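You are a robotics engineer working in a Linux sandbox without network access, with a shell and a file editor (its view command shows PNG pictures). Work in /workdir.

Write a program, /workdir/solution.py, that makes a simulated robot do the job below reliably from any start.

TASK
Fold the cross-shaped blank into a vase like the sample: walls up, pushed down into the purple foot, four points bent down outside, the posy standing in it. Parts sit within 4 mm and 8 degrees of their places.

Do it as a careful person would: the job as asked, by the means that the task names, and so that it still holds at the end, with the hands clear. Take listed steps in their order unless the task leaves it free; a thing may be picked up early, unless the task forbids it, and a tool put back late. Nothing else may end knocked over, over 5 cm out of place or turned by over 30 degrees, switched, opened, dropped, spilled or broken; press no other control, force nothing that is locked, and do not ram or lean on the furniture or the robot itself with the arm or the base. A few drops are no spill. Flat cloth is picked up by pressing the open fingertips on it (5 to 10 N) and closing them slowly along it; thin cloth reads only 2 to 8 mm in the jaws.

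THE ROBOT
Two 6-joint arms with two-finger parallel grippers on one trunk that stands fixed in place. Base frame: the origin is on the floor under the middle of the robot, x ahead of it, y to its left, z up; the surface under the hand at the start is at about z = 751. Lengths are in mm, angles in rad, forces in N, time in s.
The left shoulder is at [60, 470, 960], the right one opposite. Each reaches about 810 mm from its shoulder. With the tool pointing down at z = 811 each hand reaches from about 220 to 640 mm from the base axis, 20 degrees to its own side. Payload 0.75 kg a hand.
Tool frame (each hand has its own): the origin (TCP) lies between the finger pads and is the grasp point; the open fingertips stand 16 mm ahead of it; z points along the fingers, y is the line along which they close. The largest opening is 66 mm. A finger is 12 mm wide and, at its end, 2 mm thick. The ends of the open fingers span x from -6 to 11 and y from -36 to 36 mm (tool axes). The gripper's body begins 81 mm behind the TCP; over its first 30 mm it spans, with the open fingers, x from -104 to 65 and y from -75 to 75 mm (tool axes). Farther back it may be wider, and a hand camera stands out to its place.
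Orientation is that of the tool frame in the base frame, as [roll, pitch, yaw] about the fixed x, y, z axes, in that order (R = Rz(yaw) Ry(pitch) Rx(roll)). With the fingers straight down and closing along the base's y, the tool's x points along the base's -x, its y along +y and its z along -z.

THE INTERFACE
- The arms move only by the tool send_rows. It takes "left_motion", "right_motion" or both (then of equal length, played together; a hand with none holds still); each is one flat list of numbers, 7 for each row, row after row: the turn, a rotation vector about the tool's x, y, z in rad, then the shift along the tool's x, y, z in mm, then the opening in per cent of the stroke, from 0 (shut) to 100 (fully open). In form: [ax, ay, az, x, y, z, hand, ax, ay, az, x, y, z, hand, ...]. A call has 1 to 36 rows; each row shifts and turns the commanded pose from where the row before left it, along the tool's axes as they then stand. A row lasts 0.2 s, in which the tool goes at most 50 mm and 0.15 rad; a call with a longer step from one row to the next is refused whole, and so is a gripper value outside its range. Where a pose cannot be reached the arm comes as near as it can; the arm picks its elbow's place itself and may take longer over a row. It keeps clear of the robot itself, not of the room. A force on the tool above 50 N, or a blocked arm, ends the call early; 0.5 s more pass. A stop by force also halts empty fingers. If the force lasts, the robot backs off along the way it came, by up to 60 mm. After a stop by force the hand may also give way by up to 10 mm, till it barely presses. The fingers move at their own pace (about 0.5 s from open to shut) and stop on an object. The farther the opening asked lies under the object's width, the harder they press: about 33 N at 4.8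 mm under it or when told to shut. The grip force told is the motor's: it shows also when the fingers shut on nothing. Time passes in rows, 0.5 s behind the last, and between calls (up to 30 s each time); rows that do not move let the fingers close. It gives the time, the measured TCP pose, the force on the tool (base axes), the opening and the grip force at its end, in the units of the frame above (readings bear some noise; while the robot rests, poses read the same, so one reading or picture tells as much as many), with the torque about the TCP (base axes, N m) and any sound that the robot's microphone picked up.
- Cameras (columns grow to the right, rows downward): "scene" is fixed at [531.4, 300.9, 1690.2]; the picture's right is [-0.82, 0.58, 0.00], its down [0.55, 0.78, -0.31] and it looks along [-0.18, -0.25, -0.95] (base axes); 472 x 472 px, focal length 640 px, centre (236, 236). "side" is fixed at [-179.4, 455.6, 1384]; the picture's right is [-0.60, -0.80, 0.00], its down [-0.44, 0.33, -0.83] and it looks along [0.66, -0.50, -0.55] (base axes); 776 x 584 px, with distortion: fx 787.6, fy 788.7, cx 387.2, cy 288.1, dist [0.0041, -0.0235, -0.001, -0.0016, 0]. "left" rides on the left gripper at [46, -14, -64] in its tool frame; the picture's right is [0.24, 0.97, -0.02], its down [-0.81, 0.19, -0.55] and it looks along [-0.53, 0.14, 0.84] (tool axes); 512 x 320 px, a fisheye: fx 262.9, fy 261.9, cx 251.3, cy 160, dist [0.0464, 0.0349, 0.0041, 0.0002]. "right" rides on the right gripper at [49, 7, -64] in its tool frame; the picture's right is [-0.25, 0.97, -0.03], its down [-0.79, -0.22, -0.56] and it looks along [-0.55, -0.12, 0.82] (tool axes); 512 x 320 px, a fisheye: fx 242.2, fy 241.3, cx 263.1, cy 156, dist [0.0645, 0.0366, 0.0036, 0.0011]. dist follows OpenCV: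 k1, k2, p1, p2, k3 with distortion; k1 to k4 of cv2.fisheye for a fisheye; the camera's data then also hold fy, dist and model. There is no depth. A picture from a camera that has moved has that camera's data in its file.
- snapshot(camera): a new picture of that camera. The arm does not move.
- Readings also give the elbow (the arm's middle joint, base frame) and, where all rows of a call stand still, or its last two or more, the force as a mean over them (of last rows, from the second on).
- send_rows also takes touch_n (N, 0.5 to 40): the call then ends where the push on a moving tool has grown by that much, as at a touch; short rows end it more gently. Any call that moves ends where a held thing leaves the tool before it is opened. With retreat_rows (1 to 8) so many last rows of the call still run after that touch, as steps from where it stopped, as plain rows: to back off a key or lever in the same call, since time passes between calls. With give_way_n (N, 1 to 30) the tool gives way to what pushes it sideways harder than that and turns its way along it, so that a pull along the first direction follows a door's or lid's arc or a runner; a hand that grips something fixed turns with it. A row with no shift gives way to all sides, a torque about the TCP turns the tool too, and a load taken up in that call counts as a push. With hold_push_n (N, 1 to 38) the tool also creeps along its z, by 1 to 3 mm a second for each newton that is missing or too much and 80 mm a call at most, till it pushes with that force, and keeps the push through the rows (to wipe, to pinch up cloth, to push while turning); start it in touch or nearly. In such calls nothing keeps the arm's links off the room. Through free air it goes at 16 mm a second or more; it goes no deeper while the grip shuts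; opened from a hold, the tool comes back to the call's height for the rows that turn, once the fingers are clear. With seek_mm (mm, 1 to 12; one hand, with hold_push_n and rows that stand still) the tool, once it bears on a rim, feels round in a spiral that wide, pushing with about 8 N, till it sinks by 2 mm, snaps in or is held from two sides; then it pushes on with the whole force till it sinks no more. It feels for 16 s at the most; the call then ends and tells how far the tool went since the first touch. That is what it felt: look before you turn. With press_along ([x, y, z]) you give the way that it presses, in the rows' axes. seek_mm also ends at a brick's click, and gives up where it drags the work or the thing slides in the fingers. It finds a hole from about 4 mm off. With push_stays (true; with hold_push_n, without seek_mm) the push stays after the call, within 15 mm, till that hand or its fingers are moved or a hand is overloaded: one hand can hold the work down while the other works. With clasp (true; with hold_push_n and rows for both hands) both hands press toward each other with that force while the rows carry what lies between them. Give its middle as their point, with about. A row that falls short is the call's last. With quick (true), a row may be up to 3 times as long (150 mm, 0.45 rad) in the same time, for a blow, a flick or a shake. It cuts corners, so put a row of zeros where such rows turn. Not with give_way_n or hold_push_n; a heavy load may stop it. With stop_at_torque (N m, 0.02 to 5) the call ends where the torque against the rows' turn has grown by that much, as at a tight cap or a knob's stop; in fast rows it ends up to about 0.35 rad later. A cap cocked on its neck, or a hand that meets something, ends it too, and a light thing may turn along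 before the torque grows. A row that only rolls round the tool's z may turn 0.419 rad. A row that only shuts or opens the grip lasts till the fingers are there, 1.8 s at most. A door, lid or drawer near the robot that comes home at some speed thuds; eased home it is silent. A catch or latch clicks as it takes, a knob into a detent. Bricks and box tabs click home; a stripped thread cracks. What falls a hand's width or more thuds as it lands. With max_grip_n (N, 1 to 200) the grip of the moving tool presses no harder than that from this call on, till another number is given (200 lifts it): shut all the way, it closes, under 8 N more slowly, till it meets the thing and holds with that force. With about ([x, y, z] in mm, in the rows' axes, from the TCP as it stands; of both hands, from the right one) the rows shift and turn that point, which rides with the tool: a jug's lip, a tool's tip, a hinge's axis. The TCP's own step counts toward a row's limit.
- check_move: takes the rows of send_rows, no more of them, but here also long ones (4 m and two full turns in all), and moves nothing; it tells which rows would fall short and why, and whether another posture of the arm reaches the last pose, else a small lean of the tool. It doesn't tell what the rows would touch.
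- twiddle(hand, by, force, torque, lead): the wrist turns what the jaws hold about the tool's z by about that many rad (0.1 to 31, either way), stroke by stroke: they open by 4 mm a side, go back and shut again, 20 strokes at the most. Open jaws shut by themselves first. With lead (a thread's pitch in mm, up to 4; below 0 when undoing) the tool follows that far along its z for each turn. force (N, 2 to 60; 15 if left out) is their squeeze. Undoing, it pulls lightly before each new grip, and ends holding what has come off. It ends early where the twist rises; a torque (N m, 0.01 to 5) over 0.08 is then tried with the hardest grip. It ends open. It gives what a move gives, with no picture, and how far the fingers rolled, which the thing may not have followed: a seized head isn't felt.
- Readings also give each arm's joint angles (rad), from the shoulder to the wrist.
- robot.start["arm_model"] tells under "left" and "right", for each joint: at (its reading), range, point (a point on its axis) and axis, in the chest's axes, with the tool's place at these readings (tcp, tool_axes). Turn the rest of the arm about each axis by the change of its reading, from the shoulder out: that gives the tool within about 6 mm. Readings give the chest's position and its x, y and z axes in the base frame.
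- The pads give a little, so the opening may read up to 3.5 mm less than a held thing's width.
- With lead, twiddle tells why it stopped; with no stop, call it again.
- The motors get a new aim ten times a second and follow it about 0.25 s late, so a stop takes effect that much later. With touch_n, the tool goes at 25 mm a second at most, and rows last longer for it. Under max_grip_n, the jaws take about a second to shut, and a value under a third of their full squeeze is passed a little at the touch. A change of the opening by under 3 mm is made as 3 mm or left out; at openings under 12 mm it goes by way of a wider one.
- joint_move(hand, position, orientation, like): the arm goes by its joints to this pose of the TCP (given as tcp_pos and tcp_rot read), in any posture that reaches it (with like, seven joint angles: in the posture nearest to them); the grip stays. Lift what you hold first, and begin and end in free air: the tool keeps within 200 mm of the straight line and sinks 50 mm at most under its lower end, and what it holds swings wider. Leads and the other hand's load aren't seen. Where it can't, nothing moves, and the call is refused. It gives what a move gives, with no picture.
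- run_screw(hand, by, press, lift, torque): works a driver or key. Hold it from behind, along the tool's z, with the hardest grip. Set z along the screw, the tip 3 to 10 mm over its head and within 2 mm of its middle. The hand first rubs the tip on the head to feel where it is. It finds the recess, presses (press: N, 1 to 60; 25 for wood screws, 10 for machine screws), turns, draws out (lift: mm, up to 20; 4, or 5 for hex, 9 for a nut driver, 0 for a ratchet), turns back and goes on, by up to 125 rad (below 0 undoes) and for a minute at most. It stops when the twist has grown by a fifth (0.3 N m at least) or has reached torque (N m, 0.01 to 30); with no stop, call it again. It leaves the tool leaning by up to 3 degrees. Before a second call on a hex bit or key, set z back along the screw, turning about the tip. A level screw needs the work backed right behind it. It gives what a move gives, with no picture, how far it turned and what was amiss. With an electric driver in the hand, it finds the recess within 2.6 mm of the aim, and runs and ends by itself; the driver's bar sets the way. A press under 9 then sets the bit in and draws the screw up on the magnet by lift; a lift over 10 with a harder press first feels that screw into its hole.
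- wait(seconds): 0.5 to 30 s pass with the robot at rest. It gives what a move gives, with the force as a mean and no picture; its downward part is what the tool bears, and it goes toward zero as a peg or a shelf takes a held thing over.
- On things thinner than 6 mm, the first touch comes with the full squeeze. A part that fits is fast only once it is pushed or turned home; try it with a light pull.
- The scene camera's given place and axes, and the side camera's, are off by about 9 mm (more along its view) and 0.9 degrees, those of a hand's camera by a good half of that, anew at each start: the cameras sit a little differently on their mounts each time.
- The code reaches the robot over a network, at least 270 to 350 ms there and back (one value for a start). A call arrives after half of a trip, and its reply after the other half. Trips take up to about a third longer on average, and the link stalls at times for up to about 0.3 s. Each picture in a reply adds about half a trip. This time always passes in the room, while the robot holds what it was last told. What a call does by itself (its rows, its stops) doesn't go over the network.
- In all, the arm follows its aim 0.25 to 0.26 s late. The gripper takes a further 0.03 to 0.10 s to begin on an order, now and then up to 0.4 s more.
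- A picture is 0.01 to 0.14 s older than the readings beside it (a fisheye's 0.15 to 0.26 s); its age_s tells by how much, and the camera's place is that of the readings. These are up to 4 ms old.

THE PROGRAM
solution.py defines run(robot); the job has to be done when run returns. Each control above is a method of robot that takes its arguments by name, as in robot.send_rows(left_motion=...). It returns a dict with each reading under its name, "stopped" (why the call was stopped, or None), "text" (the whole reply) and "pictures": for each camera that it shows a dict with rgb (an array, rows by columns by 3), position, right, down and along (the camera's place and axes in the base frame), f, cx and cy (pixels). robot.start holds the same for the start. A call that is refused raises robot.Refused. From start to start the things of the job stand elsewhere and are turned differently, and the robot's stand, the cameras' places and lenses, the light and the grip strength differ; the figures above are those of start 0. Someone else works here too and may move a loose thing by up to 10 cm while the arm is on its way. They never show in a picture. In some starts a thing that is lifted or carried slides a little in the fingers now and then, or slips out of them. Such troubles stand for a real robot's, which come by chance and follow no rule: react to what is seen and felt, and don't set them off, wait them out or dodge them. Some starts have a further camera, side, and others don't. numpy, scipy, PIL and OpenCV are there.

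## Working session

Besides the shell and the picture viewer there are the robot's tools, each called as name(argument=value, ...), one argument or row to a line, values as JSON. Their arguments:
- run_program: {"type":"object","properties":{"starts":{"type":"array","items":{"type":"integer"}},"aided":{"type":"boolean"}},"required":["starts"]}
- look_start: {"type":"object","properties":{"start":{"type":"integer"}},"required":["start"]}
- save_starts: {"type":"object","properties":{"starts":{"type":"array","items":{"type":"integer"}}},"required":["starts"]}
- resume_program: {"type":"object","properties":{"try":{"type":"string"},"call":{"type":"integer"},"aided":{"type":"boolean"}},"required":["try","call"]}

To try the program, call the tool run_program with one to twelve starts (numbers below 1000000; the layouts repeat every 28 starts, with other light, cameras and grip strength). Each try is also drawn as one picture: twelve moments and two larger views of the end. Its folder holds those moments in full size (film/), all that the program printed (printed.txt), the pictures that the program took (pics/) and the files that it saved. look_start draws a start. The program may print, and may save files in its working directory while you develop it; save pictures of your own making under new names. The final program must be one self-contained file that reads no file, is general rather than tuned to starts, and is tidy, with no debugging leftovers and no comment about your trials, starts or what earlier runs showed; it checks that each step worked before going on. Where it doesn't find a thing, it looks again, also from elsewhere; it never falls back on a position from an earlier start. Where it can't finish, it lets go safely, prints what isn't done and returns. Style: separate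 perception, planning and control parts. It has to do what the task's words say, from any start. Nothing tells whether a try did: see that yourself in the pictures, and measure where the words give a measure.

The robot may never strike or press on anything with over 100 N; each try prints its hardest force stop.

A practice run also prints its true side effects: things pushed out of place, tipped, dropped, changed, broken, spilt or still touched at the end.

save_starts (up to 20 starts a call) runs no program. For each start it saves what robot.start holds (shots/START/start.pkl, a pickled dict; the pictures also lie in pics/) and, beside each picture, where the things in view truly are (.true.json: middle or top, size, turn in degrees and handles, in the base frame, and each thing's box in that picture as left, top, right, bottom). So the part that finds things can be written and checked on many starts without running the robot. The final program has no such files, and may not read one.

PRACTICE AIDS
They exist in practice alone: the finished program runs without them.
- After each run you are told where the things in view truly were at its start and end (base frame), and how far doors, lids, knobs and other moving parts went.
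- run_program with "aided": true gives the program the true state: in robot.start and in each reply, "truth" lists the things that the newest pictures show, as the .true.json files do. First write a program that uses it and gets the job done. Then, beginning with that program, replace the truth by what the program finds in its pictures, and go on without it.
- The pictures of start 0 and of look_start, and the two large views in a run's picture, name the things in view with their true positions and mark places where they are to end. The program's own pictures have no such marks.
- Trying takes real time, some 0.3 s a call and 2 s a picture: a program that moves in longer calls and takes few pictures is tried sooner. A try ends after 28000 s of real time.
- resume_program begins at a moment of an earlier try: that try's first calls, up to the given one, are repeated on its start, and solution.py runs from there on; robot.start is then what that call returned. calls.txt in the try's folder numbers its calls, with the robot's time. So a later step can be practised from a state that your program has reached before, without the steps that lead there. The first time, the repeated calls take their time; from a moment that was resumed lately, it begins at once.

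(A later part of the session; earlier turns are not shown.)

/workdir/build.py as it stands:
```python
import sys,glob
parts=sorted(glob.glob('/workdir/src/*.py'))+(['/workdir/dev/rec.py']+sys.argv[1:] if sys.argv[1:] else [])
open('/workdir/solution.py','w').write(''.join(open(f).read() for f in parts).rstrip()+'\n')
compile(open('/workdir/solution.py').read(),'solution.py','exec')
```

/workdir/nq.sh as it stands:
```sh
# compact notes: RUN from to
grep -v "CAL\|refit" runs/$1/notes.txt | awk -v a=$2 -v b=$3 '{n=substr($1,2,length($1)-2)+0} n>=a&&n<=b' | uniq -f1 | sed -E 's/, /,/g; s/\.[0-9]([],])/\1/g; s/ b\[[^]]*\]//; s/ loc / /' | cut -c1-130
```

```bash
cd /workdir && cat src/55_motions.py src/40_control.py
```

```text
# ======================================================================================
# Planning: the motions of the job
#
# A motion holds lists of (tool pose, opening) steps, and a cost that ranks it among its like.
# ======================================================================================

WALL_RAISED, WALL_CREASED, POINT_BENT = 25 * DEG, 45 * DEG, 95 * DEG

Grasp = namedtuple("Grasp", "pose opening approach force gaps cost")
Grasp.__doc__ = "A tool pose in a thing's axes; how to come to it; the gaps that show it is held."


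def fingertips_at(point, axes):
    return point - axes @ FINGERTIP, axes


def wall_hold(roll, skew, up=46.5, aside=0.0):
    """The tool's pose in the axes of a wall that it pinches."""
    return fingertips_at(np.array([up, aside, 0]), rot_z(skew) @ tool_axes([-1, 0, 0], roll * UP))


def wall_grasps(card, owner):
    """Grasps of the blank's walls (the raised ones, if any), in the axes of the thing that they carry."""
    base, flat = compose(invert(owner.pose()), card.pose()), card.walls.max() < WALL_RAISED
    walls = [compose(base, frame) for frame, raised, bent in zip(card.frames(), card.walls, card.points)
             if flat or raised > WALL_RAISED and bent < 40 * DEG]
    return [Grasp(compose(wall, wall_hold(roll, skew, 46.5 + 12 * abs(skew))),
                  30 if flat else 44, 75, 200, (-1, 2), 2 * abs(skew))
            for wall in walls for roll in (1, -1) for skew in np.array([0, 20, -20, 45, -45]) * DEG]


def rim_grasps():
    """Grasps of the empty foot's walls; leaning fingers reach farther along, clear of the corner behind."""
    grasps = []
    for wall, roll, lean in itertools.product(range(4), (1, -1), np.array([0, 20, -20, 40, -40]) * DEG):
        hold = fingertips_at([31.5, 16 * lean, 23], rot_y(-7 * DEG) @ rot_x(lean) @ tool_axes(-UP, [roll, 0, 0]))
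        grasps.append(Grasp(compose((np.zeros(3), rot_z(wall * QUARTER)), hold), 26, 45, 15, (1, 13), abs(lean)))
    return grasps


def leaf_grasps(leans, across=0.0):
    """Grasps of the posy's leaf above the flowers: by its faces, or (a quarter turn across) by its edges."""
    return [Grasp(backed(fingertips_at(149 * UP, rot_z(across) @ rot_y(lean) @ tool_axes(-UP, [0, roll, 0])), -8),
                  24 + 8 * across, 55, 15 + 10 * abs(lean), (0.8, 17), abs(lean) + 0.3 * across)
            for roll in (1, -1) for lean in np.array(leans) * DEG]


def stem_grasps(posy):
    """Grasps from above of a posy that lies: by its three stems, which spares the soft stump."""
    _, axes = posy.pose()
    along, grasps = bearing(axes[:, 2]), []
    flat_side = np.arctan2(axes[2, 1], axes[:, 1] @ heading(along + QUARTER))
    for half, lean, tilt in grid((0, 180), range(-30, 61, 15), range(-45, 46, 15)) * DEG:
        tool = turn(tilt * heading(along)) @ hand_axes(along + half, lean, along)
        hold = compose(invert(posy.pose()), backed(fingertips_at(posy.world((52 + 22 * max(lean, 0)) * UP), tool), -7))
        cost = abs(lean) + 0.5 * abs(tilt) + 2 * abs(wrap(tilt - flat_side, 60 * DEG))
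        grasps.append(Grasp(hold, 34, 50, 20, (0.8, 28), cost))
    return grasps


class Carry:
    """Take a thing by a grasp, move it through a list of poses and let go of it."""

    def __init__(self, grasp, path, cost=0.0):
        self.grasp, self.path, self.cost = grasp, path, grasp.cost + cost

    def steps(self):
        poses = [compose(pose, self.grasp.pose) for pose in self.path]
        poses = [backed(poses[0], self.grasp.approach), *poses, backed(poses[-1], self.grasp.approach)]
        return [(pose, self.grasp.opening) for pose in poses]


def carry_path(scene, thing, goal):
    """Poses of a thing from where it is, straight up, across as low as is free, and down to a goal."""
    start, hindrances = thing.pose(), obstacles(scene, *scene.load(thing)) + [Obstacle(clutter(scene))]
    hull = unplace(start, np.concatenate([part.world(part.hull()) for part in scene.load(thing)]))
    wanted = np.clip(clearances(hindrances, np.concatenate([place(start, hull), place(goal, hull)])), 8, 28)
    for height in max(start[0][2], goal[0][2]) + np.arange(12, 240, 8):
        ends = [(shifted(pose, (height - pose[0][2]) * UP), 0) for pose in (start, goal)]
        across = [pose for pose, _ in in_between(ends, 20)]
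        points = np.concatenate([place(pose, hull) for pose in across])
        if (clearances(hindrances, points) >= wanted).all():
            break
    return [start, *across, goal]


def plan_carry(scene, thing, grasps, goals):
    """The best way to bring a thing to one of some (pose, cost) goals."""
    paths = [(carry_path(scene, thing, pose), cost) for pose, cost in goals]
    motions = [Carry(grasp, *path) for grasp in grasps for path in paths]
    return best_plan(motions, obstacles(scene, *scene.load(thing)))


def upright_goals(position, yaw, twists):
    return [((position, rot_z(yaw + twist)), 0.4 * abs(twist)) for twist in np.array(twists) * DEG]


def plan_foot_move(scene, position):
    """The best way to move the foot; a corner toward the nearer shoulder eases the work on it."""
    corner_first = bearing(nearer_shoulder(position) - position) + 45 * DEG
    twist = np.clip(wrap(corner_first - scene.foot.yaw, QUARTER), -15 * DEG, 15 * DEG)
    grasps = wall_grasps(scene.card, scene.foot) if scene.in_foot(scene.card) else rim_grasps()
    return plan_carry(scene, scene.foot, grasps, upright_goals(position, scene.foot.yaw + twist, [0]))


def plan_standing(scene, position):
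    """The best way to take the posy by its leaf and stand it at a position."""
    posy, steep = scene.posy, (-75, -60, -45, 45, 60, 75)
    grasps = leaf_grasps(steep) + leaf_grasps(steep, QUARTER) if posy.lies else leaf_grasps(range(-60, 61, 15))
    return plan_carry(scene, posy, grasps, upright_goals(position, posy.yaw, range(-120, 121, 30)))


def plan_planting(scene):
    """The best way to stand the posy in the vase; if it can be, square to the walls as in the sample."""
    posy, foot = scene.posy, scene.foot
    seat = np.array([*(scene.card.position + foot.position)[:2] / 2, foot.position[2] + Foot.SEAT - 1])
    goals = upright_goals(seat, scene.square_to_foot(posy), [0, 90, -90])
    return plan_carry(scene, posy, leaf_grasps(range(-45, 46, 15)), goals) or plan_standing(scene, seat)


def free_beds(scene):
    """Free poses for the lying posy with its stump on the board, the nearest first."""
    posy, beds = scene.posy, []
    others = [Obstacle(part) for thing in (scene.foot, scene.card, scene.sample) for part in bulk(thing)]
    others += [Obstacle(clutter(scene)), Obstacle(lambda points: apart(points, scene.stand) - 35)]
    for spot in scene.board.world(grid([-60, -20, 20, 60], range(-250, 251, 50), [Posy.RADIUS + 1])):
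        for twist in np.arange(-160, 161, 20) * DEG:
            bed = spot, rot_z(twist) @ posy.pose()[1]
            points = place(bed, posy.hull())
            if clearances(others, points).min() > 20 and unplace(scene.board.pose(), points)[:, 0].min() > -110:
                beds.append(bed)
    return sorted(beds, key=lambda bed: pose_distance(bed, posy.pose(), 100))


def plan_righting(scene):
    """The best way to stand the lying posy up; if it lies awkwardly, to lay it down better first."""
    posy, start, beds = scene.posy, scene.posy.pose(), free_beds(scene)
    options = [(plan.cost, plan) for bed in beds[:12:4] if (plan := plan_standing(scene, scene.floor(bed[0])))]
    for bed in [] if options else beds[:60]:
        if laying := plan_carry(scene, posy, stem_grasps(posy), [(bed, 0)]):
            posy.put(bed)
            if standing := plan_standing(scene, scene.floor(bed[0])):
                options.append((laying.cost + standing.cost, laying))
            posy.put(start)
    return min(options, key=lambda option: option[0], default=(0, None))[1]


class Fold:
    """Pinch a wall, crease it beyond upright on the stand, and turn the blank.

    It is turned by `midway` when the wall is at its `top` angle, and by `twist` in the end.
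    """

    def __init__(self, scene, wall, roll, skew, top, midway, twist):
        self.start, self.angle, self.stand = scene.card.pose(), scene.card.walls[wall], scene.stand
        self.wall, self.roll, self.skew, self.top = wall, roll, skew, top
        self.hold = wall_hold(roll, skew)
        self.yaws = scene.card.yaw + np.array([0, midway, twist])
        self.result = self.stand, rot_z(self.yaws[2])
        self.cost = 1.5 * abs(skew) + 0.1 * abs(twist) + 0.8 * abs(midway)

    def reach(self):
        """Steps to where the shutting fingers take the wall; a flat one is reached under."""
        def under(radius, height, pitch):
            """The lower fingertip at a radius and a height from the blank's middle."""
            slope = rot_z(out + self.skew) @ rot_y(-pitch * DEG)
            tip = self.start[0] + radius * heading(out) + height * UP + FULL_GAP / 2 * slope[:, 2]
            return fingertips_at(tip, slope @ wall_hold(self.roll, 0)[1]), FULL_GAP

        out = self.yaws[0] + self.wall * QUARTER
        if self.angle < 18 * DEG:
            return [under(150, 20, 30), under(145, -15, 30), under(115, -21, 28), under(82, -22, 27), under(78, -6, 15)]
        pinch = compose(compose(self.start, Card.wall_frame(self.wall, max(self.angle, 24 * DEG))), self.hold)
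        return [(backed(pinch, 80), 40), (pinch, 40)]

    def refit(self, tool, card):
        """Take the hold on the wall as it is measured; gives how much of the wall is in the fingers."""
        seen = compose(invert(compose(card.pose(), card.frames()[self.wall])), tool)
        up, aside, _ = place(seen, FINGERTIP)
        self.hold = wall_hold(self.roll, bearing(-seen[1][:, 2]), up, aside)
        return Card.WALL - up

    def holding(self, angle, inset, rise, yaw):
        """The step that holds the wall at an angle, with its hinge inside the stand's edge and above it."""
        base = self.stand + rise * UP - inset * heading(yaw + self.wall * QUARTER), rot_z(yaw)
        return compose(compose(base, Card.wall_frame(self.wall, angle * DEG)), self.hold), 0

    def crease(self):
        first = max(self.angle / DEG, 20)
        return [self.holding(first + share * (self.top - first), 10 * ramp(share, 0, 0.3),
                             2 + 12 * ramp(share, 0.7, 0), np.interp(share, (0.3, 1), self.yaws[:2]))
                for share in np.linspace(0, 1, 8)]

    def ease(self):
        return [self.holding(self.top + (72 - self.top) * ramp(share, 0, 0.7), 10 * ramp(share, 1, 0.5),
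                             2 + 5 * ramp(share, 0, 0.5), np.interp(share, (0.2, 1), self.yaws[1:]))
                for share in np.linspace(0.1, 1, 10)]

    def leave(self):
        pose, _ = self.ease()[-1]
        return [(pose, 56), (backed(pose, 80), 56)]

    def steps(self):
        return self.reach() + self.crease() + self.ease() + self.leave()


def handy_bearing(scene):
    """The way that a flat wall should face to be taken: about toward the board's free end."""
    along = scene.board.yaw + QUARTER
    free_end = along + np.pi * (heading(along) @ (scene.stand - scene.board.position) < 0)
    shoulder = nearer_shoulder(scene.stand + 200 * heading(free_end))
    in_reach = bearing(shoulder - scene.stand) - np.sign(shoulder[1]) * 48 * DEG
    return free_end + 0.5 * wrap(in_reach - free_end)


def plan_fold(scene, walls):
    """The best way to crease one of some walls that leaves another one handy."""
    facing = wrap(scene.card.yaw + np.arange(4) * QUARTER - handy_bearing(scene))
    motions = []
    for wall, twist in itertools.product(walls, np.arange(-135, 136, 15) * DEG):
        amiss = min((abs(wrap(facing[other] + twist)) for other in walls if other != wall), default=0)
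        top = 108 if scene.card.walls[wall] < 30 * DEG else 118
        if abs(facing[wall]) < 100 * DEG and amiss < 50 * DEG:
            for roll, skew, midway in itertools.product((1, -1), (0, 15, -15, 30, -30), (0, 40, -40)):
                motions.append(Fold(scene, wall, roll, skew * DEG, top, midway * DEG, twist))
                motions[-1].cost += 8 * amiss ** 2
    return best_plan(motions, obstacles(scene, scene.card))


def plan_return_to_stand(scene, walls):
    """The best way to put the blank on its stand anew with one of some walls handy; a flat one comes aslant."""
    card, goals = scene.card, []
    slant = 12 * DEG * (card.walls.max() < WALL_RAISED)
    for wall, twist in itertools.product(walls, np.array([0, 15, -15, 30, -30]) * DEG):
        goal = (scene.stand + (1 + Card.HALF * slant) * UP,
                rot_z(handy_bearing(scene) + twist) @ rot_y(-slant) @ rot_z(-wall * QUARTER))
        if pose_distance(goal, card.pose(), 40) > 8:
            goals.append((goal, abs(twist) + pose_distance(goal, card.pose(), 100) / 400))
    return plan_carry(scene, card, wall_grasps(card, card), goals)


def plan_setting(scene):
    """The best way to set the creased blank into the mouth of the foot."""
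    goals = upright_goals(scene.foot.position + 31 * UP, scene.square_to_foot(scene.card), [0, 90, -90])
    return plan_carry(scene, scene.card, wall_grasps(scene.card, scene.card), goals)


class Press:
    """Push the blank's base down to its seat in the foot with shut fingers."""

    def __init__(self, scene, spin):
        def at(height):
            return fingertips_at(scene.foot.position + height * UP, hand_axes(spin))

        base = scene.height_in_foot(scene.card)
        self.above, self.near, self.bottom = at(base + 120), at(base + 6), at(Foot.SEAT + 3)
        self.eased, self.halfway = at(Foot.SEAT + 13), at(Foot.SEAT + 60)
        self.cost = 0.0

    def steps(self):
        return [(self.above, 0), (self.bottom, 0)]


def plan_press(scene):
    motions = [Press(scene, scene.foot.yaw + k * QUARTER) for k in range(4)]
    return best_plan(motions, obstacles(scene, scene.card, scene.foot))


class Bend:
    """Spread a point outward while the other finger braces the far wall, then pinch it to its wall."""

    def __init__(self, card, wall, roll, slant, lean):
        crease = place(compose(card.pose(), card.frames()[4 + wall]), np.zeros(3))
        out = card.yaw + wall * QUARTER

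        def at(beyond, above, gap, tilt=0):
            """The outer fingertip so far beyond and above the crease."""
            axes = hand_axes(out + roll * QUARTER, tilt * DEG, out) @ rot_y(lean)
            tip = crease + beyond * heading(out) + above * UP + 23 * lean * heading(out + roll * QUARTER)
            return fingertips_at(tip - roll * gap / 2 * axes[:, 1], axes), gap

        # While the far point stands, it braces too, and the hand can work higher up for a longer lever.
        lever = slant / 2 + 2 * (card.points[(wall + 2) % 4] < 45 * DEG)
        self.enter = [at(-22, 50, 14), at(-22, lever, 14, slant)]
        self.spread = [at(-9, lever, 40, slant), at(-4, lever + 1, 50, slant), at(13, slant / 2 + 3, 66, slant)]
        self.wrap = [at(14, -3, 66, 4), at(14, -4, 22), at(13, -12, 19), at(9, -20, 14), at(5, -20, 14)]
        self.leave = [at(13, -20, 30), at(24, -20, 50), at(39, -18, 66), at(39, 50, 66)]
        self.wall, self.cost = wall, 0.3 * (16 - slant) + 4 * abs(lean)

    def steps(self):
        return self.enter + self.spread + self.wrap + self.leave


def plan_bend(scene, walls):
    motions = [Bend(scene.card, *way) for way in itertools.product(walls, (1, -1), (16, 10), (0, 15 * DEG, -15 * DEG))]
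    return best_plan(motions, obstacles(scene, scene.card, scene.foot))


def in_sweep(scene, thing):
    """Whether a thing is in the way of the flat blank as it is turned on its stand."""
    return scene.card.walls.min() < WALL_CREASED and apart(thing.world(thing.hull()), scene.stand).min() < 138


def layout_gains(scene):
    """Places for the foot and the posy (their present ones first), and the room to work that each pair gains."""
    def short(spots, other, wanted):
        return np.maximum(wanted - apart(spots, other), 0)

    def beyond_reach(a, a_most, b, b_most):
        """How far two places are from being both within the reach of one arm."""
        return np.min([np.maximum(apart(a, point) - a_most, 0) + np.maximum(apart(b, point) - b_most, 0)
                       for point in SHOULDER.values()], axis=0)

    def choices(thing):
        spots = scene.board.world(grid(np.arange(-64, 65, 8), np.arange(-252, 253, 8), [0]))
        spots = np.vstack([thing.position, spots])
        way = length(spots - thing.position)
        relay = np.minimum(beyond_reach(spots, 660, spots[0], 670), 12)
        return spots, (0.05 * way + 12 * (way > 0) + relay) / (5 if seated else 1)

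    card, foot, posy = scene.card, scene.foot, scene.posy
    seated = scene.deep_in_foot(card)
    on_stand = 131 if card.walls.min() < WALL_CREASED else 40 if scene.in_foot(card) else 70
    feet, foot_cost = choices(foot)
    foot_cost += (2 * np.maximum(36 - scene.board.margin(feet), 0) + 2 * short(feet, scene.stand, on_stand + 54)
                  + 0.7 * short(feet, scene.sample.position, 175) + 2 * short(feet, scene.sample.position, 155))
    foot_cost[1:] += 1e6 * (scene.in_foot(card) and not seated)
    posies, posy_cost = choices(posy)
    posy_cost += 2 * short(posies, scene.stand, on_stand + 62) + short(posies, scene.sample.position, 125)
    posy_cost[1:] += 1e6 * posy.lies
    feet = feet[:, None]
    in_the_way = np.minimum(short(feet, posy.position, 110), short(posies, foot.position, 110))
    cost = (foot_cost[:, None] + posy_cost + 2 * beyond_reach(feet, 530, posies, 650) + in_the_way
            + 0.7 * short(feet, posies, 165))
    # With the blank seated, room is only sought where the present layout has failed.
    cost += 40 * seated * ((apart(feet, foot.position) < 30) & (apart(posies, posy.position) < 30))
    return feet[:, 0], posies, cost[0, 0] - cost


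def plan_relay(scene, thing, planner, places, goal):
    """The first of two moves that pass a thing from one arm to the other on its way to a goal, or None."""
    start = thing.pose()
    others = [scene.stand] + [other.position for other in (scene.foot, scene.posy, scene.sample) if other is not thing]
    stops = [spot for spot in places[1:] if apart(others, spot).min() > 125 and apart(spot, thing.position) > 30]
    for stop in sorted(stops, key=lambda spot: apart(list(SHOULDER.values()), spot).max())[:15:5]:
        if first := planner(scene, stop):
            scene.move(thing, first.motion.path[-1])
            second = planner(scene, goal)
            scene.move(thing, start)
            if second:
                return first
    return None


def plan_room(scene):
    """The first move toward the best layout for which all moves can be made: its plan and its thing."""
    feet, posies, gains = layout_gains(scene)
    before = [thing.pose() for thing in scene.loose]
    while gains.max() > 0:
        i, j = np.unravel_index(gains.argmax(), gains.shape)
        moves = [(scene.foot, plan_foot_move, feet, i, gains), (scene.posy, plan_standing, posies, j, gains.T)]
        if apart(feet[i], posies[0]) < apart(posies[j], feet[0]):
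            moves.reverse()
        plans = []
        for thing, planner, places, chosen, own_gains in moves:
            if chosen:
                goal = places[chosen]
                plans.append((planner(scene, goal) or plan_relay(scene, thing, planner, places, goal), thing))
                scene.move(thing, (goal, thing.pose()[1]))
                if not plans[-1][0]:
                    own_gains[1:][apart(places[1:], goal) < 45] = 0
        for thing, pose in zip(scene.loose, before):
            thing.put(pose)
        if all(plan for plan, _ in plans):
            return plans[0]
    raise Setback("no room could be made")


# ======================================================================================
# Control
# ======================================================================================

class Arm:
    """One arm. It takes true tool poses and makes up for reading errors and joint friction."""

    FRICTION = np.array([0.33, 0.58, 0.55, 0.15, 0.13, 0.3]) * DEG
    MAX_ROWS = 36

    def __init__(self, rig, side):
        self.rig, self.side = rig, side
        start = rig.robot.start
        self.command = read_pose(start, side)
        picture = start["pictures"].get(side) or rig.picture(side)
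        self.camera = HandCamera(side, compose(invert(self.command), told_pose(picture)))
        self.opening = min(self.gap, FULL_GAP)
        # How far each joint's command must lead its reading to move it down (0) or up (1).
        self.lead = np.array([-self.FRICTION, self.FRICTION])
        self.give = np.zeros(6)

    @property
    def gap(self):
        return self.rig.reading[self.side + "_finger_gap"]

    def readings(self):
        coarse = np.delete(self.rig.reading[self.side + "_joint angles"], 2) * JOINT_SIGNS[self.side]
        if abs(coarse[4]) < 0.1:
            return coarse
        return joint_angles(self.side, read_pose(self.rig.reading, self.side), coarse)

    def joints(self):
        return self.readings() + self.camera.joint_error.value

    def pose(self):
        return tool_pose(self.side, self.joints())

    def posture(self, pose, near=None):
        """The joint angles that bring the tool to a pose, or as near as it reaches."""
        return joint_angles(self.side, within_reach(self.side, pose), self.joints() if near is None else near)

    def strain(self):
        """Each joint's command less its reading."""
        readings = self.readings()
        return joint_angles(self.side, self.command, readings) - readings

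    def send(self, commands, openings, **options):
        """Play motor poses as rows."""
        rows = []
        for command, opening in zip(commands, openings):
            shift, rot = compose(invert(self.command), command)
            pieces = int(max(length(shift) / 48, length(turn_vector(rot)) / 0.145)) + 1
            for left in range(pieces, 0, -1):
                step = blend(self.command, command, 1 / left)
                shift, rot = compose(invert(self.command), step)
                rows.append([*turn_vector(rot), *shift, np.clip(100 * opening / FULL_GAP, 0, 100)])
                self.command = step
            self.command, self.opening = command, opening
        for first in range(0, len(rows), self.MAX_ROWS):
            motion = [float(x) for row in rows[first:first + self.MAX_ROWS] for x in row]
            reply = self.rig.call("send_rows", **{self.side + "_motion": motion}, **options)
            if reply["stopped"] or "out of reach" in reply["text"]:
                self.command = read_pose(reply, self.side)
                why = reply["stopped"] or "out of reach"
                raise (Slip if "left the tool" in why else Setback)(f"the {self.side} arm stopped ({why})")

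    def drive(self, postures, openings=None, learn=False, push=0.0):
        """Go through true postures, one to a row, with each command leading by the friction."""
        before = self.readings()
        wanted = np.array(postures) - self.camera.joint_error.value
        lead, turning_point = np.clip(self.strain() - self.give, *self.lead), before.copy()
        self.give = joint_give(self.side, postures[-1], -push * UP)
        way, run = np.zeros(6, int), np.zeros(6)
        commands = []
        for q in wanted:
            step = np.where(np.abs(q - turning_point) > 0.04 * DEG, q - turning_point, 0)
            moving = step != 0
            run = np.where(step * run < 0, step, run + step)
            way[moving], turning_point[moving] = step[moving] > 0, q[moving]
            lead[moving] = self.lead[way, np.arange(6)][moving]
            if not commands:
                commands.append(tool_pose(self.side, before + lead + self.give))
            commands.append(tool_pose(self.side, turning_point + lead + self.give))
        openings = [self.opening] * len(wanted) if openings is None else list(openings)
        self.send(commands, [self.opening] + openings)
        if learn:
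            short = np.clip(turning_point - self.readings(), -0.5 * DEG, 0.5 * DEG) * (run != 0)
            self.lead += 0.4 * short
            self.lead[way, np.arange(6)] += 0.45 * short
            band = np.clip((self.lead[1] - self.lead[0]) / 2, 0.4 * self.FRICTION, 1.8 * self.FRICTION)
            self.lead = self.lead.mean(0) + np.array([-band, band])

    def follow(self, steps, speed=60.0, learn=False):
        """Move straight through (pose, opening) steps, at `speed` mm a second, easing into the last."""
        poses, openings = zip(*in_between([(self.pose(), self.opening), *steps], 0.2 * speed))
        postures = [self.joints()]
        for pose in poses[1:]:
            postures.append(self.posture(pose, postures[-1]))
            if joint_room(postures[-1]) < -0.16 or pose_distance(tool_pose(self.side, postures[-1]), pose) > 10:
                raise Setback(f"the way of the {self.side} arm leads out of its reach")
        self.drive(eased(postures), eased(openings), learn)

    def settle(self, pose, tolerance=0.8):
        """Correct the tool in free air until it is at the pose; as the joints stick and slip, ask ever less."""
        pose, lead = within_reach(self.side, pose), self.lead.copy()
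        for slack in tolerance + 0.2 * np.arange(8):
            if pose_distance(self.pose(), pose, 60) < slack:
                return
            self.drive([self.posture(blend(self.pose(), pose, 0.6))], learn=True)
        if pose_distance(self.pose(), pose, 60) > 8:
            self.lead = lead
            raise Setback(f"the {self.side} hand is held up")

    def move(self, pose, speed=60.0, tolerance=0.8):
        self.follow([(pose, self.opening)], speed, learn=True)
        self.settle(pose, tolerance)

    def sink(self, pose, limit):
        """Go down toward a pose in short steps, pushing harder (up to `limit` N) where it is held up."""
        push = 0.0
        for _ in range(60):
            height = self.pose()[0][2]
            if height < pose[0][2] + 0.5 or push > limit:
                break
            lower = shifted(pose, max(height - 2 - pose[0][2], 0) * UP)
            self.drive([self.posture(lower)], push=push)
            gone = height - self.pose()[0][2]
            push = push + 2.5 if gone < 1 else max(push - 1.5 * (gone > 3.5), 0)

    def back_off(self, distance):
        """Draw the tool back along its fingers, as well as the reach allows."""
        start, path = self.pose(), [self.joints()]
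        for way in np.arange(10, distance + 1, 10):
            path.append(self.posture(backed(start, way), path[-1]))
        self.drive(eased(path))

    def swing(self, *postures):
        """Move by the joints through free air."""
        path = [self.joints()]
        for goal in postures:
            for q in [*wrist_crossing(path[-1], goal), goal]:
                shift = length(tool_pose(self.side, q)[0] - tool_pose(self.side, path[-1])[0])
                rows = int(max(shift / 35, np.abs(q - path[-1]).max() / 0.13)) + 1
                path += list(np.linspace(path[-1], q, rows + 1)[1:])
        self.drive(eased(path))

    def grip(self, opening, force=None, rows=3):
        options = {} if force is None else {"max_grip_n": force}
        self.send([self.command] * rows, [opening] * rows, **options)

    def look(self):
        view = View(self.camera, self.rig.picture(self.side), self.readings(), self.gap)
        FINGERS.mask(view)
        return view


def wrist_crossing(a, b):
    """Waypoints that keep the rolling joints still while the wrist passes through straight."""
    if a[4] * b[4] >= 0:
        return []
    straight, band = a[4] / (a[4] - b[4]), 0.2 / abs(a[4] - b[4])
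    ends = [a + np.clip(straight + side * band, 0, 1) * (b - a) for side in (-1, 1)]
    for q in ends:
        q[3::2] = (a + straight * (b - a))[3::2]
    return ends


def eased(path):
    """A path without its first point, and with its last step spread over three rows."""
    last = path[-1] - path[-2]
    return list(path[1:-1]) + [path[-1] - share * last for share in (0.4, 0.1, 0.0)]


class Rig:
    """The robot with its arms and cameras."""

    def __init__(self, robot):
        self.robot, self.reading = robot, robot.start
        self.arms = {side: Arm(self, side) for side in SIDES}
        self.cameras = [FixedCamera(name) for name in ("scene", "side")
                        if name == "scene" or name in robot.start["pictures"]]

    def call(self, control, **arguments):
        try:
            self.reading = getattr(self.robot, control)(**arguments)
        except self.robot.Refused as refusal:
            raise Setback(f"{control} was refused: {refusal}") from refusal
        return self.reading

    def picture(self, name):
        return self.robot.snapshot(camera=name)["pictures"][name]

    def overviews(self):
        """New views from the cameras in the room, with the arms marked in them."""
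        views = [View(camera, self.picture(camera.name)) for camera in self.cameras]
        for view, arm in itertools.product(views, self.arms.values()):
            view.hide(place(arm.pose(), hand_points(arm.gap)), 13)
            view.hide(link_points(arm.side, arm.joints()), 27)
        return views
```

```bash
cd /workdir && cat jumps.py; cat tr.py; for s in 86 391 77 62 65 72 104 57; do echo == $s; grep -n "SETBACK\|MOVED\|LOST\|cpu" runs/035_start$s/notes.txt | cut -c1-170; done
```

```text
from lib import *
for run in sorted(glob.glob('runs/'+sys.argv[1]+'*')):
    d,p=load(run[5:]);P={};o=[];hl={}
    for i,(n,k,r) in enumerate(d):
        H={s:read_pose(r,s) for s in SIDES} if 'left_tcp_pos' in r else hl
        for t in r.get('truth') or []:
            if t['name'] in ('blossom vase blank','purple vase foot','paper posy','sample vase'):
                c=np.array(t['centre']);nm=t['name'][-5:].strip()
                if nm in P and length(c-P[nm])>(1.5 if nm=='vase' else 4):
                    near=min(length(h[s][0]-x) for h,x in ((H,c),(hl,P[nm])) for s in SIDES)
                    if near>130 or nm=='vase': o.append(f'{i}:{nm}{(c-P[nm]).astype(int).tolist()}d{near:.0f}')
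                P[nm]=c
        hl=H
        x=[l for l in r.get('text','').split('\n') if re.search('sound|heard|left the|slip|thud|click',l)]
        if x: o.append(f'{i}:'+x[0][:70])
    print(run[14:],*o[:6])
from lib import *
d,p=load(sys.argv[1]);C=eval(re.findall(r'CAL (.*)',open(p+'/notes.txt').read())[-1]) if 'CAL' in open(p+'/notes.txt').read() else None
for i in eval('np.r_['+sys.argv[2]+']'):
    n,k,r=d[i];w=sys.argv[3] if sys.argv[3:] else 'c'
    s=[x for x in SIDES if x+'_motion' in k]
    o=f'{i} {k.get("camera","") or n[:1]}'
    if s:
        s=s[0];m=np.reshape(k[s+'_motion'],(-1,7));q=joint_angles(s,read_pose(r,s),np.delete(r[s+"_joint angles"],2)*JOINT_SIGNS[s]);P=tool_pose(s,q+(C[s][0] if C else 0))
        o+=f'{s[0]}{len(m)} tip{place(P,FINGERTIP).round().astype(int).tolist()} g{r[s+"_finger_gap"]:.0f} {(r["stopped"] or "")[:60]}'
        if 'q' in w: o+=f'q{(q/DEG).round().astype(int).tolist()}'
        if 'F' in w: o+=f'F{np.round(r[s+"_ft_force"]).astype(int).tolist()}'
        if 'x' in w: o+=' '+' '.join(l for l in r['text'].split('\n') if not re.match(r'(left|right)(_| joints allow)|time|chest|Truth|truth',l))[:330]
    T={t['name']:t for t in (r.get('truth') or [])}
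    for c,nm in (('c','blossom vase blank'),('f','purple vase foot'),('p','paper posy'),('s','sample vase')):
        if c in w and nm in T: t=T[nm];o+=f" {c}{[int(x) for x in t['centre']]} y{t['yaw']:.0f} t{t['tilt']}"
    for c,nm in (('w','wall'),('o','point')):
        if c in w: o+=' '+c+str([round(T.get(f'blossom vase blank {x} {nm}',{'now':999})['now']) for x in ('right','back','left','front')])
    print(o.replace(', ',' '))
== 86
81:[528] cpu 61
== 391
57:[287] SETBACK the right arm stopped (stopped in row 6 (right hand): the held thing left the tool; the commanded pose is now the measured one)
58:[291] MOVED posy [500.2, -44.0, 776.0] y129 t84.0 ERR [116.9, -110.5, -4.5] y-44 T87
71:[367] cpu 72
== 77
73:[406] cpu 55
== 62
65:[339] cpu 54
== 65
33:[166] SETBACK the left arm stopped (out of reach)
66:[357] cpu 54
== 72
15:[78] SETBACK the right arm stopped (stopped in row 5 (right hand): the held thing left the tool; the commanded pose is now the measured one)
73:[396] cpu 56
== 104
65:[362] cpu 53
== 57
69:[393] cpu 58
```

```bash
cd /workdir && python jumps.py 035; bash nq.sh 035_start391 270 369; echo; bash nq.sh 035_start72 55 110; echo; bash nq.sh 035_start65 150 185
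```

```text
104 205:vase[1, -2, 0]d295
391 287:stopped in row 6 (right hand): the held thing left the tool; the comma
57 257:vase[2, 2, 0]d254
62
65
72 78:stopped in row 5 (right hand): the held thing left the tool; the comma
77
86 509:foot[-7, 0, 0]d137 526:blank[-4, 1, -1]d221
[272] #22 0.93 foot [332,-53,761] y-175 t0.1 ERR [3,6,-0] y1 T0
[272] #23 0.91 blank [332,-53,766] y-85 t0.4 ERR [3,5,0] y1 T0 B[88,89,89,89,107,108,107,108]
[277] AT right Carry [47,47,67,-31,44,88]
[285] shut 19.4 18.5
[287] SETBACK the right arm stopped (stopped in row 6 (right hand): the held thing left the tool; the commanded pose is now the me
[291] MOVED posy [500,-44,776] y129 t84.0 ERR [116,-110,-4] y-44 T87
[291] #24 0.85 posy [451,-32,783] y-126 t86.4 ERR [3,8,0] y61 T87
[299] #25 0.85 posy [450,-33,784] y-127 t86.8 ERR [3,7,0] y60 T87
[307] AT left Carry [-23,35,97,-65,44,139]
[313] shut 4.0 19.8
[318] #26 0.53 posy [436,-39,901] y134 t0.6 ERR [3,5,0] y-8 T1
[337] #27 0.83 posy [432,-42,761] y148 t0.4 ERR [3,7,0] y-3 T0
[343] AT left Carry [-63,27,83,39,36,-57]
[346] shut 4.0 20.4
[350] #28 0.90 posy [337,-52,856] y95 t1.1 ERR [3,3,-1] y1 T0
[366] #29 0.91 foot [332,-52,761] y-175 t0.1 ERR [3,7,-0] y1 T0
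[366] #30 0.81 blank [332,-53,765] y-85 t0.4 ERR [3,7,-0] y1 T0 B[89,89,88,88,107,108,107,108]
[366] #31 0.66 posy [332,-52,765] y97 t0.6 ERR [2,6,-2] y3 T0
[367] cpu 72
[369] END | blank [329,-60,766] y4 t0 |  foot [329,-60,780] y4 t0 |  posy [334,-59,853] y94 t0 | wall 89.1 88.7 88.1 88.5 | point 

[55] #3 0.90 posy [247,-263,777] y79 t1.5 ERR [2,-1,-0] y-1 T1
[68] #4 0.94 posy [245,-269,760] y80 t0.3 ERR [3,-1,-1] y-0 T0
[75] AT right Carry [42,30,90,-4,67,-122]
[77] shut 7.5 22.2
[78] SETBACK the right arm stopped (stopped in row 5 (right hand): the held thing left the tool; the commanded pose is now the mea
[91] #5 1.00 foot [405,-163,759] y-103 t0.1 ERR [5,-5,-1] y-1 T0
[95] AT right Carry [42,29,91,-4,65,-123]
[100] shut 8.2 13.6
[104] #6 1.00 foot [390,-184,775] y-94 t1.1 ERR [5,-4,0] y-1 T1

[151] #11 0.97 foot [316,37,772] y-108 t2.1 ERR [0,0,1] y1 T1
[164] #12 0.99 foot [313,35,750] y-110 t0.1 ERR [1,0,0] y1 T0
[166] SETBACK the left arm stopped (out of reach)
[177] AT left Carry [-19,11,115,141,-53,9]
[183] shut 0.3 20.2
```

```bash
cd /workdir && python tr.py 035_start57 "range(243,262)" csF; bash nq.sh 035_start57 235 262; echo; python tr.py 035_start104 "range(192,208)" csF; bash nq.sh 035_start104 185 208; echo; python tr.py 035_start65 "range(164,169)" qx
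```

```text
243 sr2 tip[311 1 787] g0 F[1 2 3] c[301 -4 780] y-7 t1 s[429 -229 846] y-87 t0
244 sr2 tip[309 -2 783] g0 F[-3 -5 2] c[301 -4 780] y-7 t1 s[429 -229 846] y-87 t0
245 sr2 tip[311 0 783] g0 F[-7 -12 3] c[301 -4 780] y-8 t0 s[429 -229 846] y-87 t0
246 sr2 tip[312 0 781] g0 F[-6 -12 3] c[301 -4 779] y-7 t0 s[429 -229 846] y-87 t0
247 sr2 tip[311 0 779] g0 F[5 8 6] c[301 -4 777] y-7 t0 s[429 -229 846] y-87 t0
248 sr2 tip[311 0 779] g0 F[-7 -13 5] c[301 -4 777] y-7 t0 s[429 -229 846] y-87 t0
249 sr2 tip[311 0 779] g0 F[-4 -6 7] c[301 -4 777] y-7 t0 s[429 -229 846] y-87 t0
250 sr2 tip[311 1 779] g0 F[-3 -8 9] c[301 -4 777] y-7 t0 s[429 -229 846] y-87 t0
251 sr2 tip[312 0 779] g0 F[2 2 13] c[301 -4 777] y-7 t0 s[429 -229 846] y-87 t0
252 sr2 tip[312 0 779] g0 F[1 0 15] c[301 -4 776] y-7 t0 s[429 -229 846] y-87 t0
253 sr2 tip[312 0 779] g0 F[-1 -3 17] c[301 -4 776] y-7 t0 s[429 -229 846] y-87 t0
254 sr2 tip[312 0 778] g0 F[4 7 21] c[301 -4 776] y-7 t0 s[429 -229 846] y-87 t0
255 sr2 tip[311 0 774] g0 F[1 0 18] c[301 -4 772] y-7 t1 s[429 -229 846] y-87 t0
256 sr2 tip[306 -7 758] g0 F[2 4 10] c[303 -8 753] y-7 t0 s[429 -229 846] y-87 t0
257 sr2 tip[309 -3 757] g0 F[-4 -9 22] c[304 -5 753] y-7 t0 s[431 -227 846] y-87 t0
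258 sr5 tip[312 1 767] g0 F[1 1 -6] c[307 -2 763] y-7 t1 s[431 -227 846] y-87 t0
259 right c[307 -2 763] y-7 t1 s[431 -227 846] y-87 t0
260 sr3 tip[312 3 769] g2 F[5 8 -5] c[307 1 764] y-7 t1 s[431 -227 846] y-87 t0
261 sr3 tip[312 3 769] g0 F[2 4 -6] c[306 1 753] y-8 t0 s[431 -227 846] y-87 t0
[237] AT right Press [62,40,57,0,83,69]
[257] sunk [-1,-2,0]
[261] shut 0.0 24.2

192 sl2 tip[333 346 836] g44 F[-2 0 -4] c[341 295 793] y3 t0
193 sl7 tip[334 346 837] g0 F[0 1 -1] c[341 295 794] y3 t0
194 sl25 tip[417 174 851] g0 F[-8 5 0] c[424 123 804] y7 t9
195 left c[424 123 804] y7 t9
196 scene c[424 123 804] y7 t9
197 side c[424 123 804] y7 t9
198 sl8 tip[417 179 849] g0 F[9 -6 -4] c[426 123 808] y7 t1
199 sl2 tip[416 179 849] g0 F[8 -3 -4] c[425 123 808] y6 t1
200 sl2 tip[416 177 852] g0 F[8 -3 -4] c[425 121 812] y6 t1
201 sl2 tip[416 175 853] g0 F[9 -4 -3] c[425 119 813] y6 t0
202 sl7 tip[416 175 833] g0 F[0 0 4] c[424 119 796] y6 t5
203 sl3 tip[416 177 832] g44 F[2 1 2] c[424 118 793] y6 t0
204 sl11 tip[409 218 894] g44 F[7 -4 -4] c[424 118 793] y6 t0
205 sl8 tip[376 172 947] g44 F[-1 1 -5] c[424 118 793] y6 t0 s[434 -100 860] y-84 t0
206 sl3 tip[375 173 947] g66 F[0 1 -5] c[424 118 793] y6 t0 s[434 -100 860] y-84 t0
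207 left c[424 118 793] y6 t0 s[434 -100 860] y-84 t0
[189] AT left Carry [2,-7,132,-33,58,18]
[193] shut 0.0 32.1
[197] #13 0.92 blank [421,126,804] y97 t8.5 ERR [-2,3,0] y0 T9 B[55,60,61,61,0,0,0,0]

164 side
165 sr18 tip[284 -468 1055] g66 q[-2 -26 114 4 92 -1] 
166 sl36 tip[575 373 1066] g44 q[-10 -3 115 81 1 11] left hand out of reach approached as far as the arm can: row 29 (row 29: the arm can't take that pose from this posture; short by 7.0 mm and 0.017 rad)
167 scene
168 side
```

```bash
cd /workdir && cat src/10_arm.py lib.py
```

```text
# ======================================================================================
# Arm model
# ======================================================================================

SIDES = ("left", "right")
SHOULDER = {"left": np.array([60.0, 470.0, 960.0]), "right": np.array([60.0, -470.0, 960.0])}
JOINT_SIGNS = {"left": np.array([-1, 1, 1, -1, 1, -1]), "right": np.ones(6)}
JOINT_MIN = np.array([-1.35, -0.5, 0.62, -2.9, -1.72, -2.9])
JOINT_MAX = np.array([1.35, 1.14, 2.95, 2.9, 2.1, 2.9])
UPPER_ARM, UPPER_ARM_SKEW, FOREARM, HAND = 305.85, 0.196, 300.0, 199.8
FLANGE = np.array([[0.0, 0.0, 1.0], [0.0, 1.0, 0.0], [-1.0, 0.0, 0.0]])
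STIFFNESS = np.array([43.0, 265.0, 227.0, 78.0, 37.0, 10.4]) * 1000
FULL_GAP = 66.0


def nearer_shoulder(point):
    return min(SHOULDER.values(), key=lambda shoulder: apart(shoulder, point))


def arm_links(side, q):
    """Elbow, wrist and tool rotation at the joint angles q."""
    base = rot_z(q[0])
    lean = q[1] + UPPER_ARM_SKEW
    elbow = SHOULDER[side] + base @ [UPPER_ARM * np.sin(lean), 0, UPPER_ARM * np.cos(lean)]
    forearm = base @ rot_y(q[1] + q[2] - QUARTER)
    rot = forearm @ rot_x(q[3]) @ rot_y(q[4]) @ rot_x(q[5]) @ FLANGE
    return elbow, elbow + FOREARM * forearm[:, 0], rot


def tool_pose(side, q):
    _, wrist, rot = arm_links(side, q)
    return wrist + HAND * rot[:, 2], rot


def within_reach(side, pose):
    """A tool pose, drawn so far toward the shoulder that the elbow stays bent."""
    wrist = backed(pose, HAND)[0] - SHOULDER[side]
    return shifted(pose, -unit(wrist) * max(length(wrist) - (UPPER_ARM + FOREARM - 6), 0))


def both_postures(side, pose):
    """Joint angles of a tool pose, with the wrist bent one way and the other."""
    wrist = backed(pose, HAND)[0] - SHOULDER[side]
    span = np.clip(length(wrist), 50, UPPER_ARM + FOREARM - 0.01)
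    at_shoulder = np.arccos((UPPER_ARM**2 + span**2 - FOREARM**2) / (2 * UPPER_ARM * span))
    at_elbow = np.arccos((UPPER_ARM**2 + FOREARM**2 - span**2) / (2 * UPPER_ARM * FOREARM))
    arm = [bearing(wrist),
           np.arctan2(length(wrist[:2]), wrist[2]) - at_shoulder - UPPER_ARM_SKEW,
           np.pi - at_elbow + UPPER_ARM_SKEW]
    m = (rot_z(arm[0]) @ rot_y(arm[1] + arm[2] - QUARTER)).T @ pose[1] @ FLANGE.T
    bend = np.arccos(np.clip(m[0, 0], -1, 1))
    return [np.array(arm + [np.arctan2(s * m[1, 0], -s * m[2, 0]), s * bend,
                            np.arctan2(s * m[0, 1], s * m[0, 2])]) for s in (1, -1)]


def joint_angles(side, pose, near=None):
    """Joint angles of a tool pose (of the two wrist postures the one nearer to `near`)."""
    postures = both_postures(side, pose)
    if near is None:
        return min(postures, key=lambda q: abs(q[3]))
    postures = [near + wrap(q - near) for q in postures]
    return min(postures, key=lambda q: length(q - near))


def joint_give(side, q, force):
    """How far the joints' commands must lead for the tool to push with a force."""
    position = tool_pose(side, q)[0]
    levers = np.array([tool_pose(side, q + step)[0] - position for step in 1e-4 * np.eye(6)]) * 1e4
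    return levers @ force / STIFFNESS


def joint_room(q):
    """Distance of a posture from the nearest joint limit; negative where it is out of reach."""
    return min((q - JOINT_MIN).min(), (JOINT_MAX - q).min())


# Cross-sections of one finger in the tool's axes: z, x from, x to, y from, y to (y from its pad).
FINGER_CUTS = np.array([[15.3, -1.15, 8.6, 0, 2.1], [-42, -21.8, 20.1, 5.8, 27],
                        [-48, -23, 22, 5.8, 36], [-60, -23, 22, 5.8, 39], [-81, -23, 22, 5.8, 34]])
FINGERTIP = np.array([3.7, 0.0, 15.5])


def finger_cut(cut, gap, sign, count=2):
    z, x0, x1, y0, y1 = cut
    return grid(np.linspace(x0, x1, count), sign * (gap / 2 + np.linspace(y0, y1, count)), [z])


def shell(low, high, step=16):
    """Points on the faces of a box."""
    points = grid(*(np.linspace(a, b, int((b - a) / step) + 2) for a, b in zip(low, high)))
    return points[((points == low) | (points == high)).any(1)]


HAND_BODY = np.concatenate([shell([-33, -75, -105], [33, 75, -81]),
                            shell([36, -28, -81], [65, 28, -52]),
                            shell([-104, -25, -160], [-33, 25, -92], 22),
                            shell([-45, -35, -215], [40, 35, -105], 28)])
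FINGER = np.concatenate([finger_cut(cut, 0, 1, 3)
                         for cut in [*np.linspace(*FINGER_CUTS[:2], 6), *FINGER_CUTS[2:]]])


def hand_points(gap):
    """Points on the hand, in the tool's axes."""
    finger = FINGER + [0, gap / 2, 0]
    return np.concatenate([HAND_BODY, finger, finger * [1, -1, 1]])


def link_points(side, q):
    """Points on the upper arm and the forearm."""
    elbow, wrist, _ = arm_links(side, q)
    links = [np.linspace(a, b, 10)[:, None] + ring(36, 0, 6) @ tool_axes(b - a, heading(q[0] + QUARTER)).T
             for a, b in ((SHOULDER[side], elbow), (elbow, wrist))]
    return np.reshape(links, (-1, 3))


import glob,pickle,sys,time,json
for f in sorted(glob.glob('/workdir/src/*.py')): exec(compile(open(f).read(),f,'exec'))
from PIL import Image
np.set_printoptions(precision=2,suppress=True,linewidth=200)
def draw(view,outlines=(),k=2,pts=None,box=None,gamma=1):
    im=cv2.resize((255*(view.rgb/255)**gamma).astype(np.uint8),None,fx=k,fy=k,interpolation=cv2.INTER_CUBIC)
    cs,_=cv2.findContours(cv2.resize((view.clear<.5).astype(np.uint8),None,fx=k,fy=k),cv2.RETR_LIST,cv2.CHAIN_APPROX_NONE);cv2.drawContours(im,cs,-1,(0,90,200),1)
    def dot(u,c): cv2.circle(im,(int((u[0]+.5)*k),int((u[1]+.5)*k)),1,c,-1)
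    for o in outlines:
        if o.view is not view: continue
        for u in o.shape.pixels(view,o.expected): dot(u,(255,0,0))
        for u,m in zip(o.pixels,o.misfit()): dot(u,(0,255,0) if abs(m)<1.2 else (255,200,0))
    if pts is not None:
        for u in np.clip(view.project(pts),-999,2000): dot(u,(0,255,255))
    if box: im=im[int(box[1]*k):int(box[3]*k),int(box[0]*k):int(box[2]*k)]
    return im
def tile(ims,out,cols=3):
    h=max(i.shape[0] for i in ims);w=max(i.shape[1] for i in ims)
    S=np.zeros((h*((len(ims)+cols-1)//cols),w*min(cols,len(ims)),3),np.uint8)
    for k,i in enumerate(ims): S[k//cols*h:k//cols*h+i.shape[0],k%cols*w:k%cols*w+i.shape[1]]=i
    Image.fromarray(S).save(out)
import re
def load(run):
    run=sorted(glob.glob(f'/workdir/runs/{run}*'))[0];return pickle.load(open(run+'/log.pkl','rb')),run
def views_of(run,which=None,cal=None):
    """calibrated hand views of a run: {call: view}, each with .truth"""
    d,path=load(run);txt=open((load(cal)[1] if cal else path)+'/notes.txt').read();C=eval(re.findall(r'CAL (.*)',txt)[-1])
    cams={};st=(load(cal)[0] if cal else d)[0][2];T={};V={};last=d[0][2]
    for s in SIDES:
        cams[s]=HandCamera(s,compose(invert(read_pose(st,s)),told_pose(st['pictures'][s])))
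        cams[s].joint_error.value[:],cams[s].error.value[:]=C[s]
    for s in ('scene','side'):
        cams[s]=FixedCamera(s)
        if s in C: cams[s].error.value[:]=C[s]
    for i,(n,k,r) in enumerate(d):
        T={**T,**{t['name']:t for t in (r.get('truth') or [])}}
        if 'left_joint angles' in r: last=r
        if n=='snapshot' and (which is None or i in which):
            s=k['camera'];p=r['pictures'][s]
            if s in SIDES:
                v=View(cams[s],p,np.delete(last[s+'_joint angles'],2)*JOINT_SIGNS[s],last[s+'_finger_gap']);FINGERS.mask(v)
            else: v=View(cams[s],p)
            v.truth=T;v.raw=p['rgb'];V[i]=v
    return V
def around(v,im,c,half,k):
    u=(v.project(np.array(c,float))*k).astype(int);h=int(half*k)
    u=np.clip(u,0,im.shape[1::-1]);return np.ascontiguousarray(np.pad(im,((h,h),(h,h),(0,0)))[u[1]:u[1]+2*h,u[0]:u[0]+2*h])
def why(motions,H,top=6,name=lambda m:''):
    import collections;R=[]
    for m in motions:
        for side in SIDES:
            poses,gaps=zip(*in_between(m.steps(),35))
            for first in both_postures(side,poses[0]):
                path=[first]
                for p in poses: path.append(joint_angles(side,p,path[-1]))
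                Q=np.array(path[1:]);room=np.minimum(Q-JOINT_MIN,JOINT_MAX-Q);room[:,4]=np.minimum(room[:,4],Q[:,4]*np.sign(first[4])-.2)
                i,j=np.unravel_index(room.argmin(),room.shape);R.append([room.min(),side,m,Q,gaps,f'j{j+1}={Q[i,j]/DEG:.0f}@{i}/{len(Q)}'])
    R.sort(key=lambda r:-r[0]);print(sum(r[0]>0 for r in R),'reachable')
    for r in R[:top]:
        c=Space(r[1],H).clearances(list(r[3]),r[4]);print(f'{r[0]:.2f}',r[1],r[5],f'obs{c.argmin()}={c.min():.0f}',name(r[2]))
def scene_at(run,call):
    d,p=load(run);F=[f for f in pickle.load(open(p+'/fits.pkl','rb')) if max(f[2])>call][0][0]
    S=Scene(Board(),Card());S.stand=F['stand']
    for t in (S.board,S.card,S.foot,S.posy,S.sample): t.restore(F[t.NAME])
    return S
```

```bash
cd /workdir && python build.py && wc -l solution.py && cp solution.py final_a.py && rm -rf src_v3 && cp -r src src_v3 && grep -n "open(\|pickle\|truth" solution.py
```

```text
2307 solution.py
```

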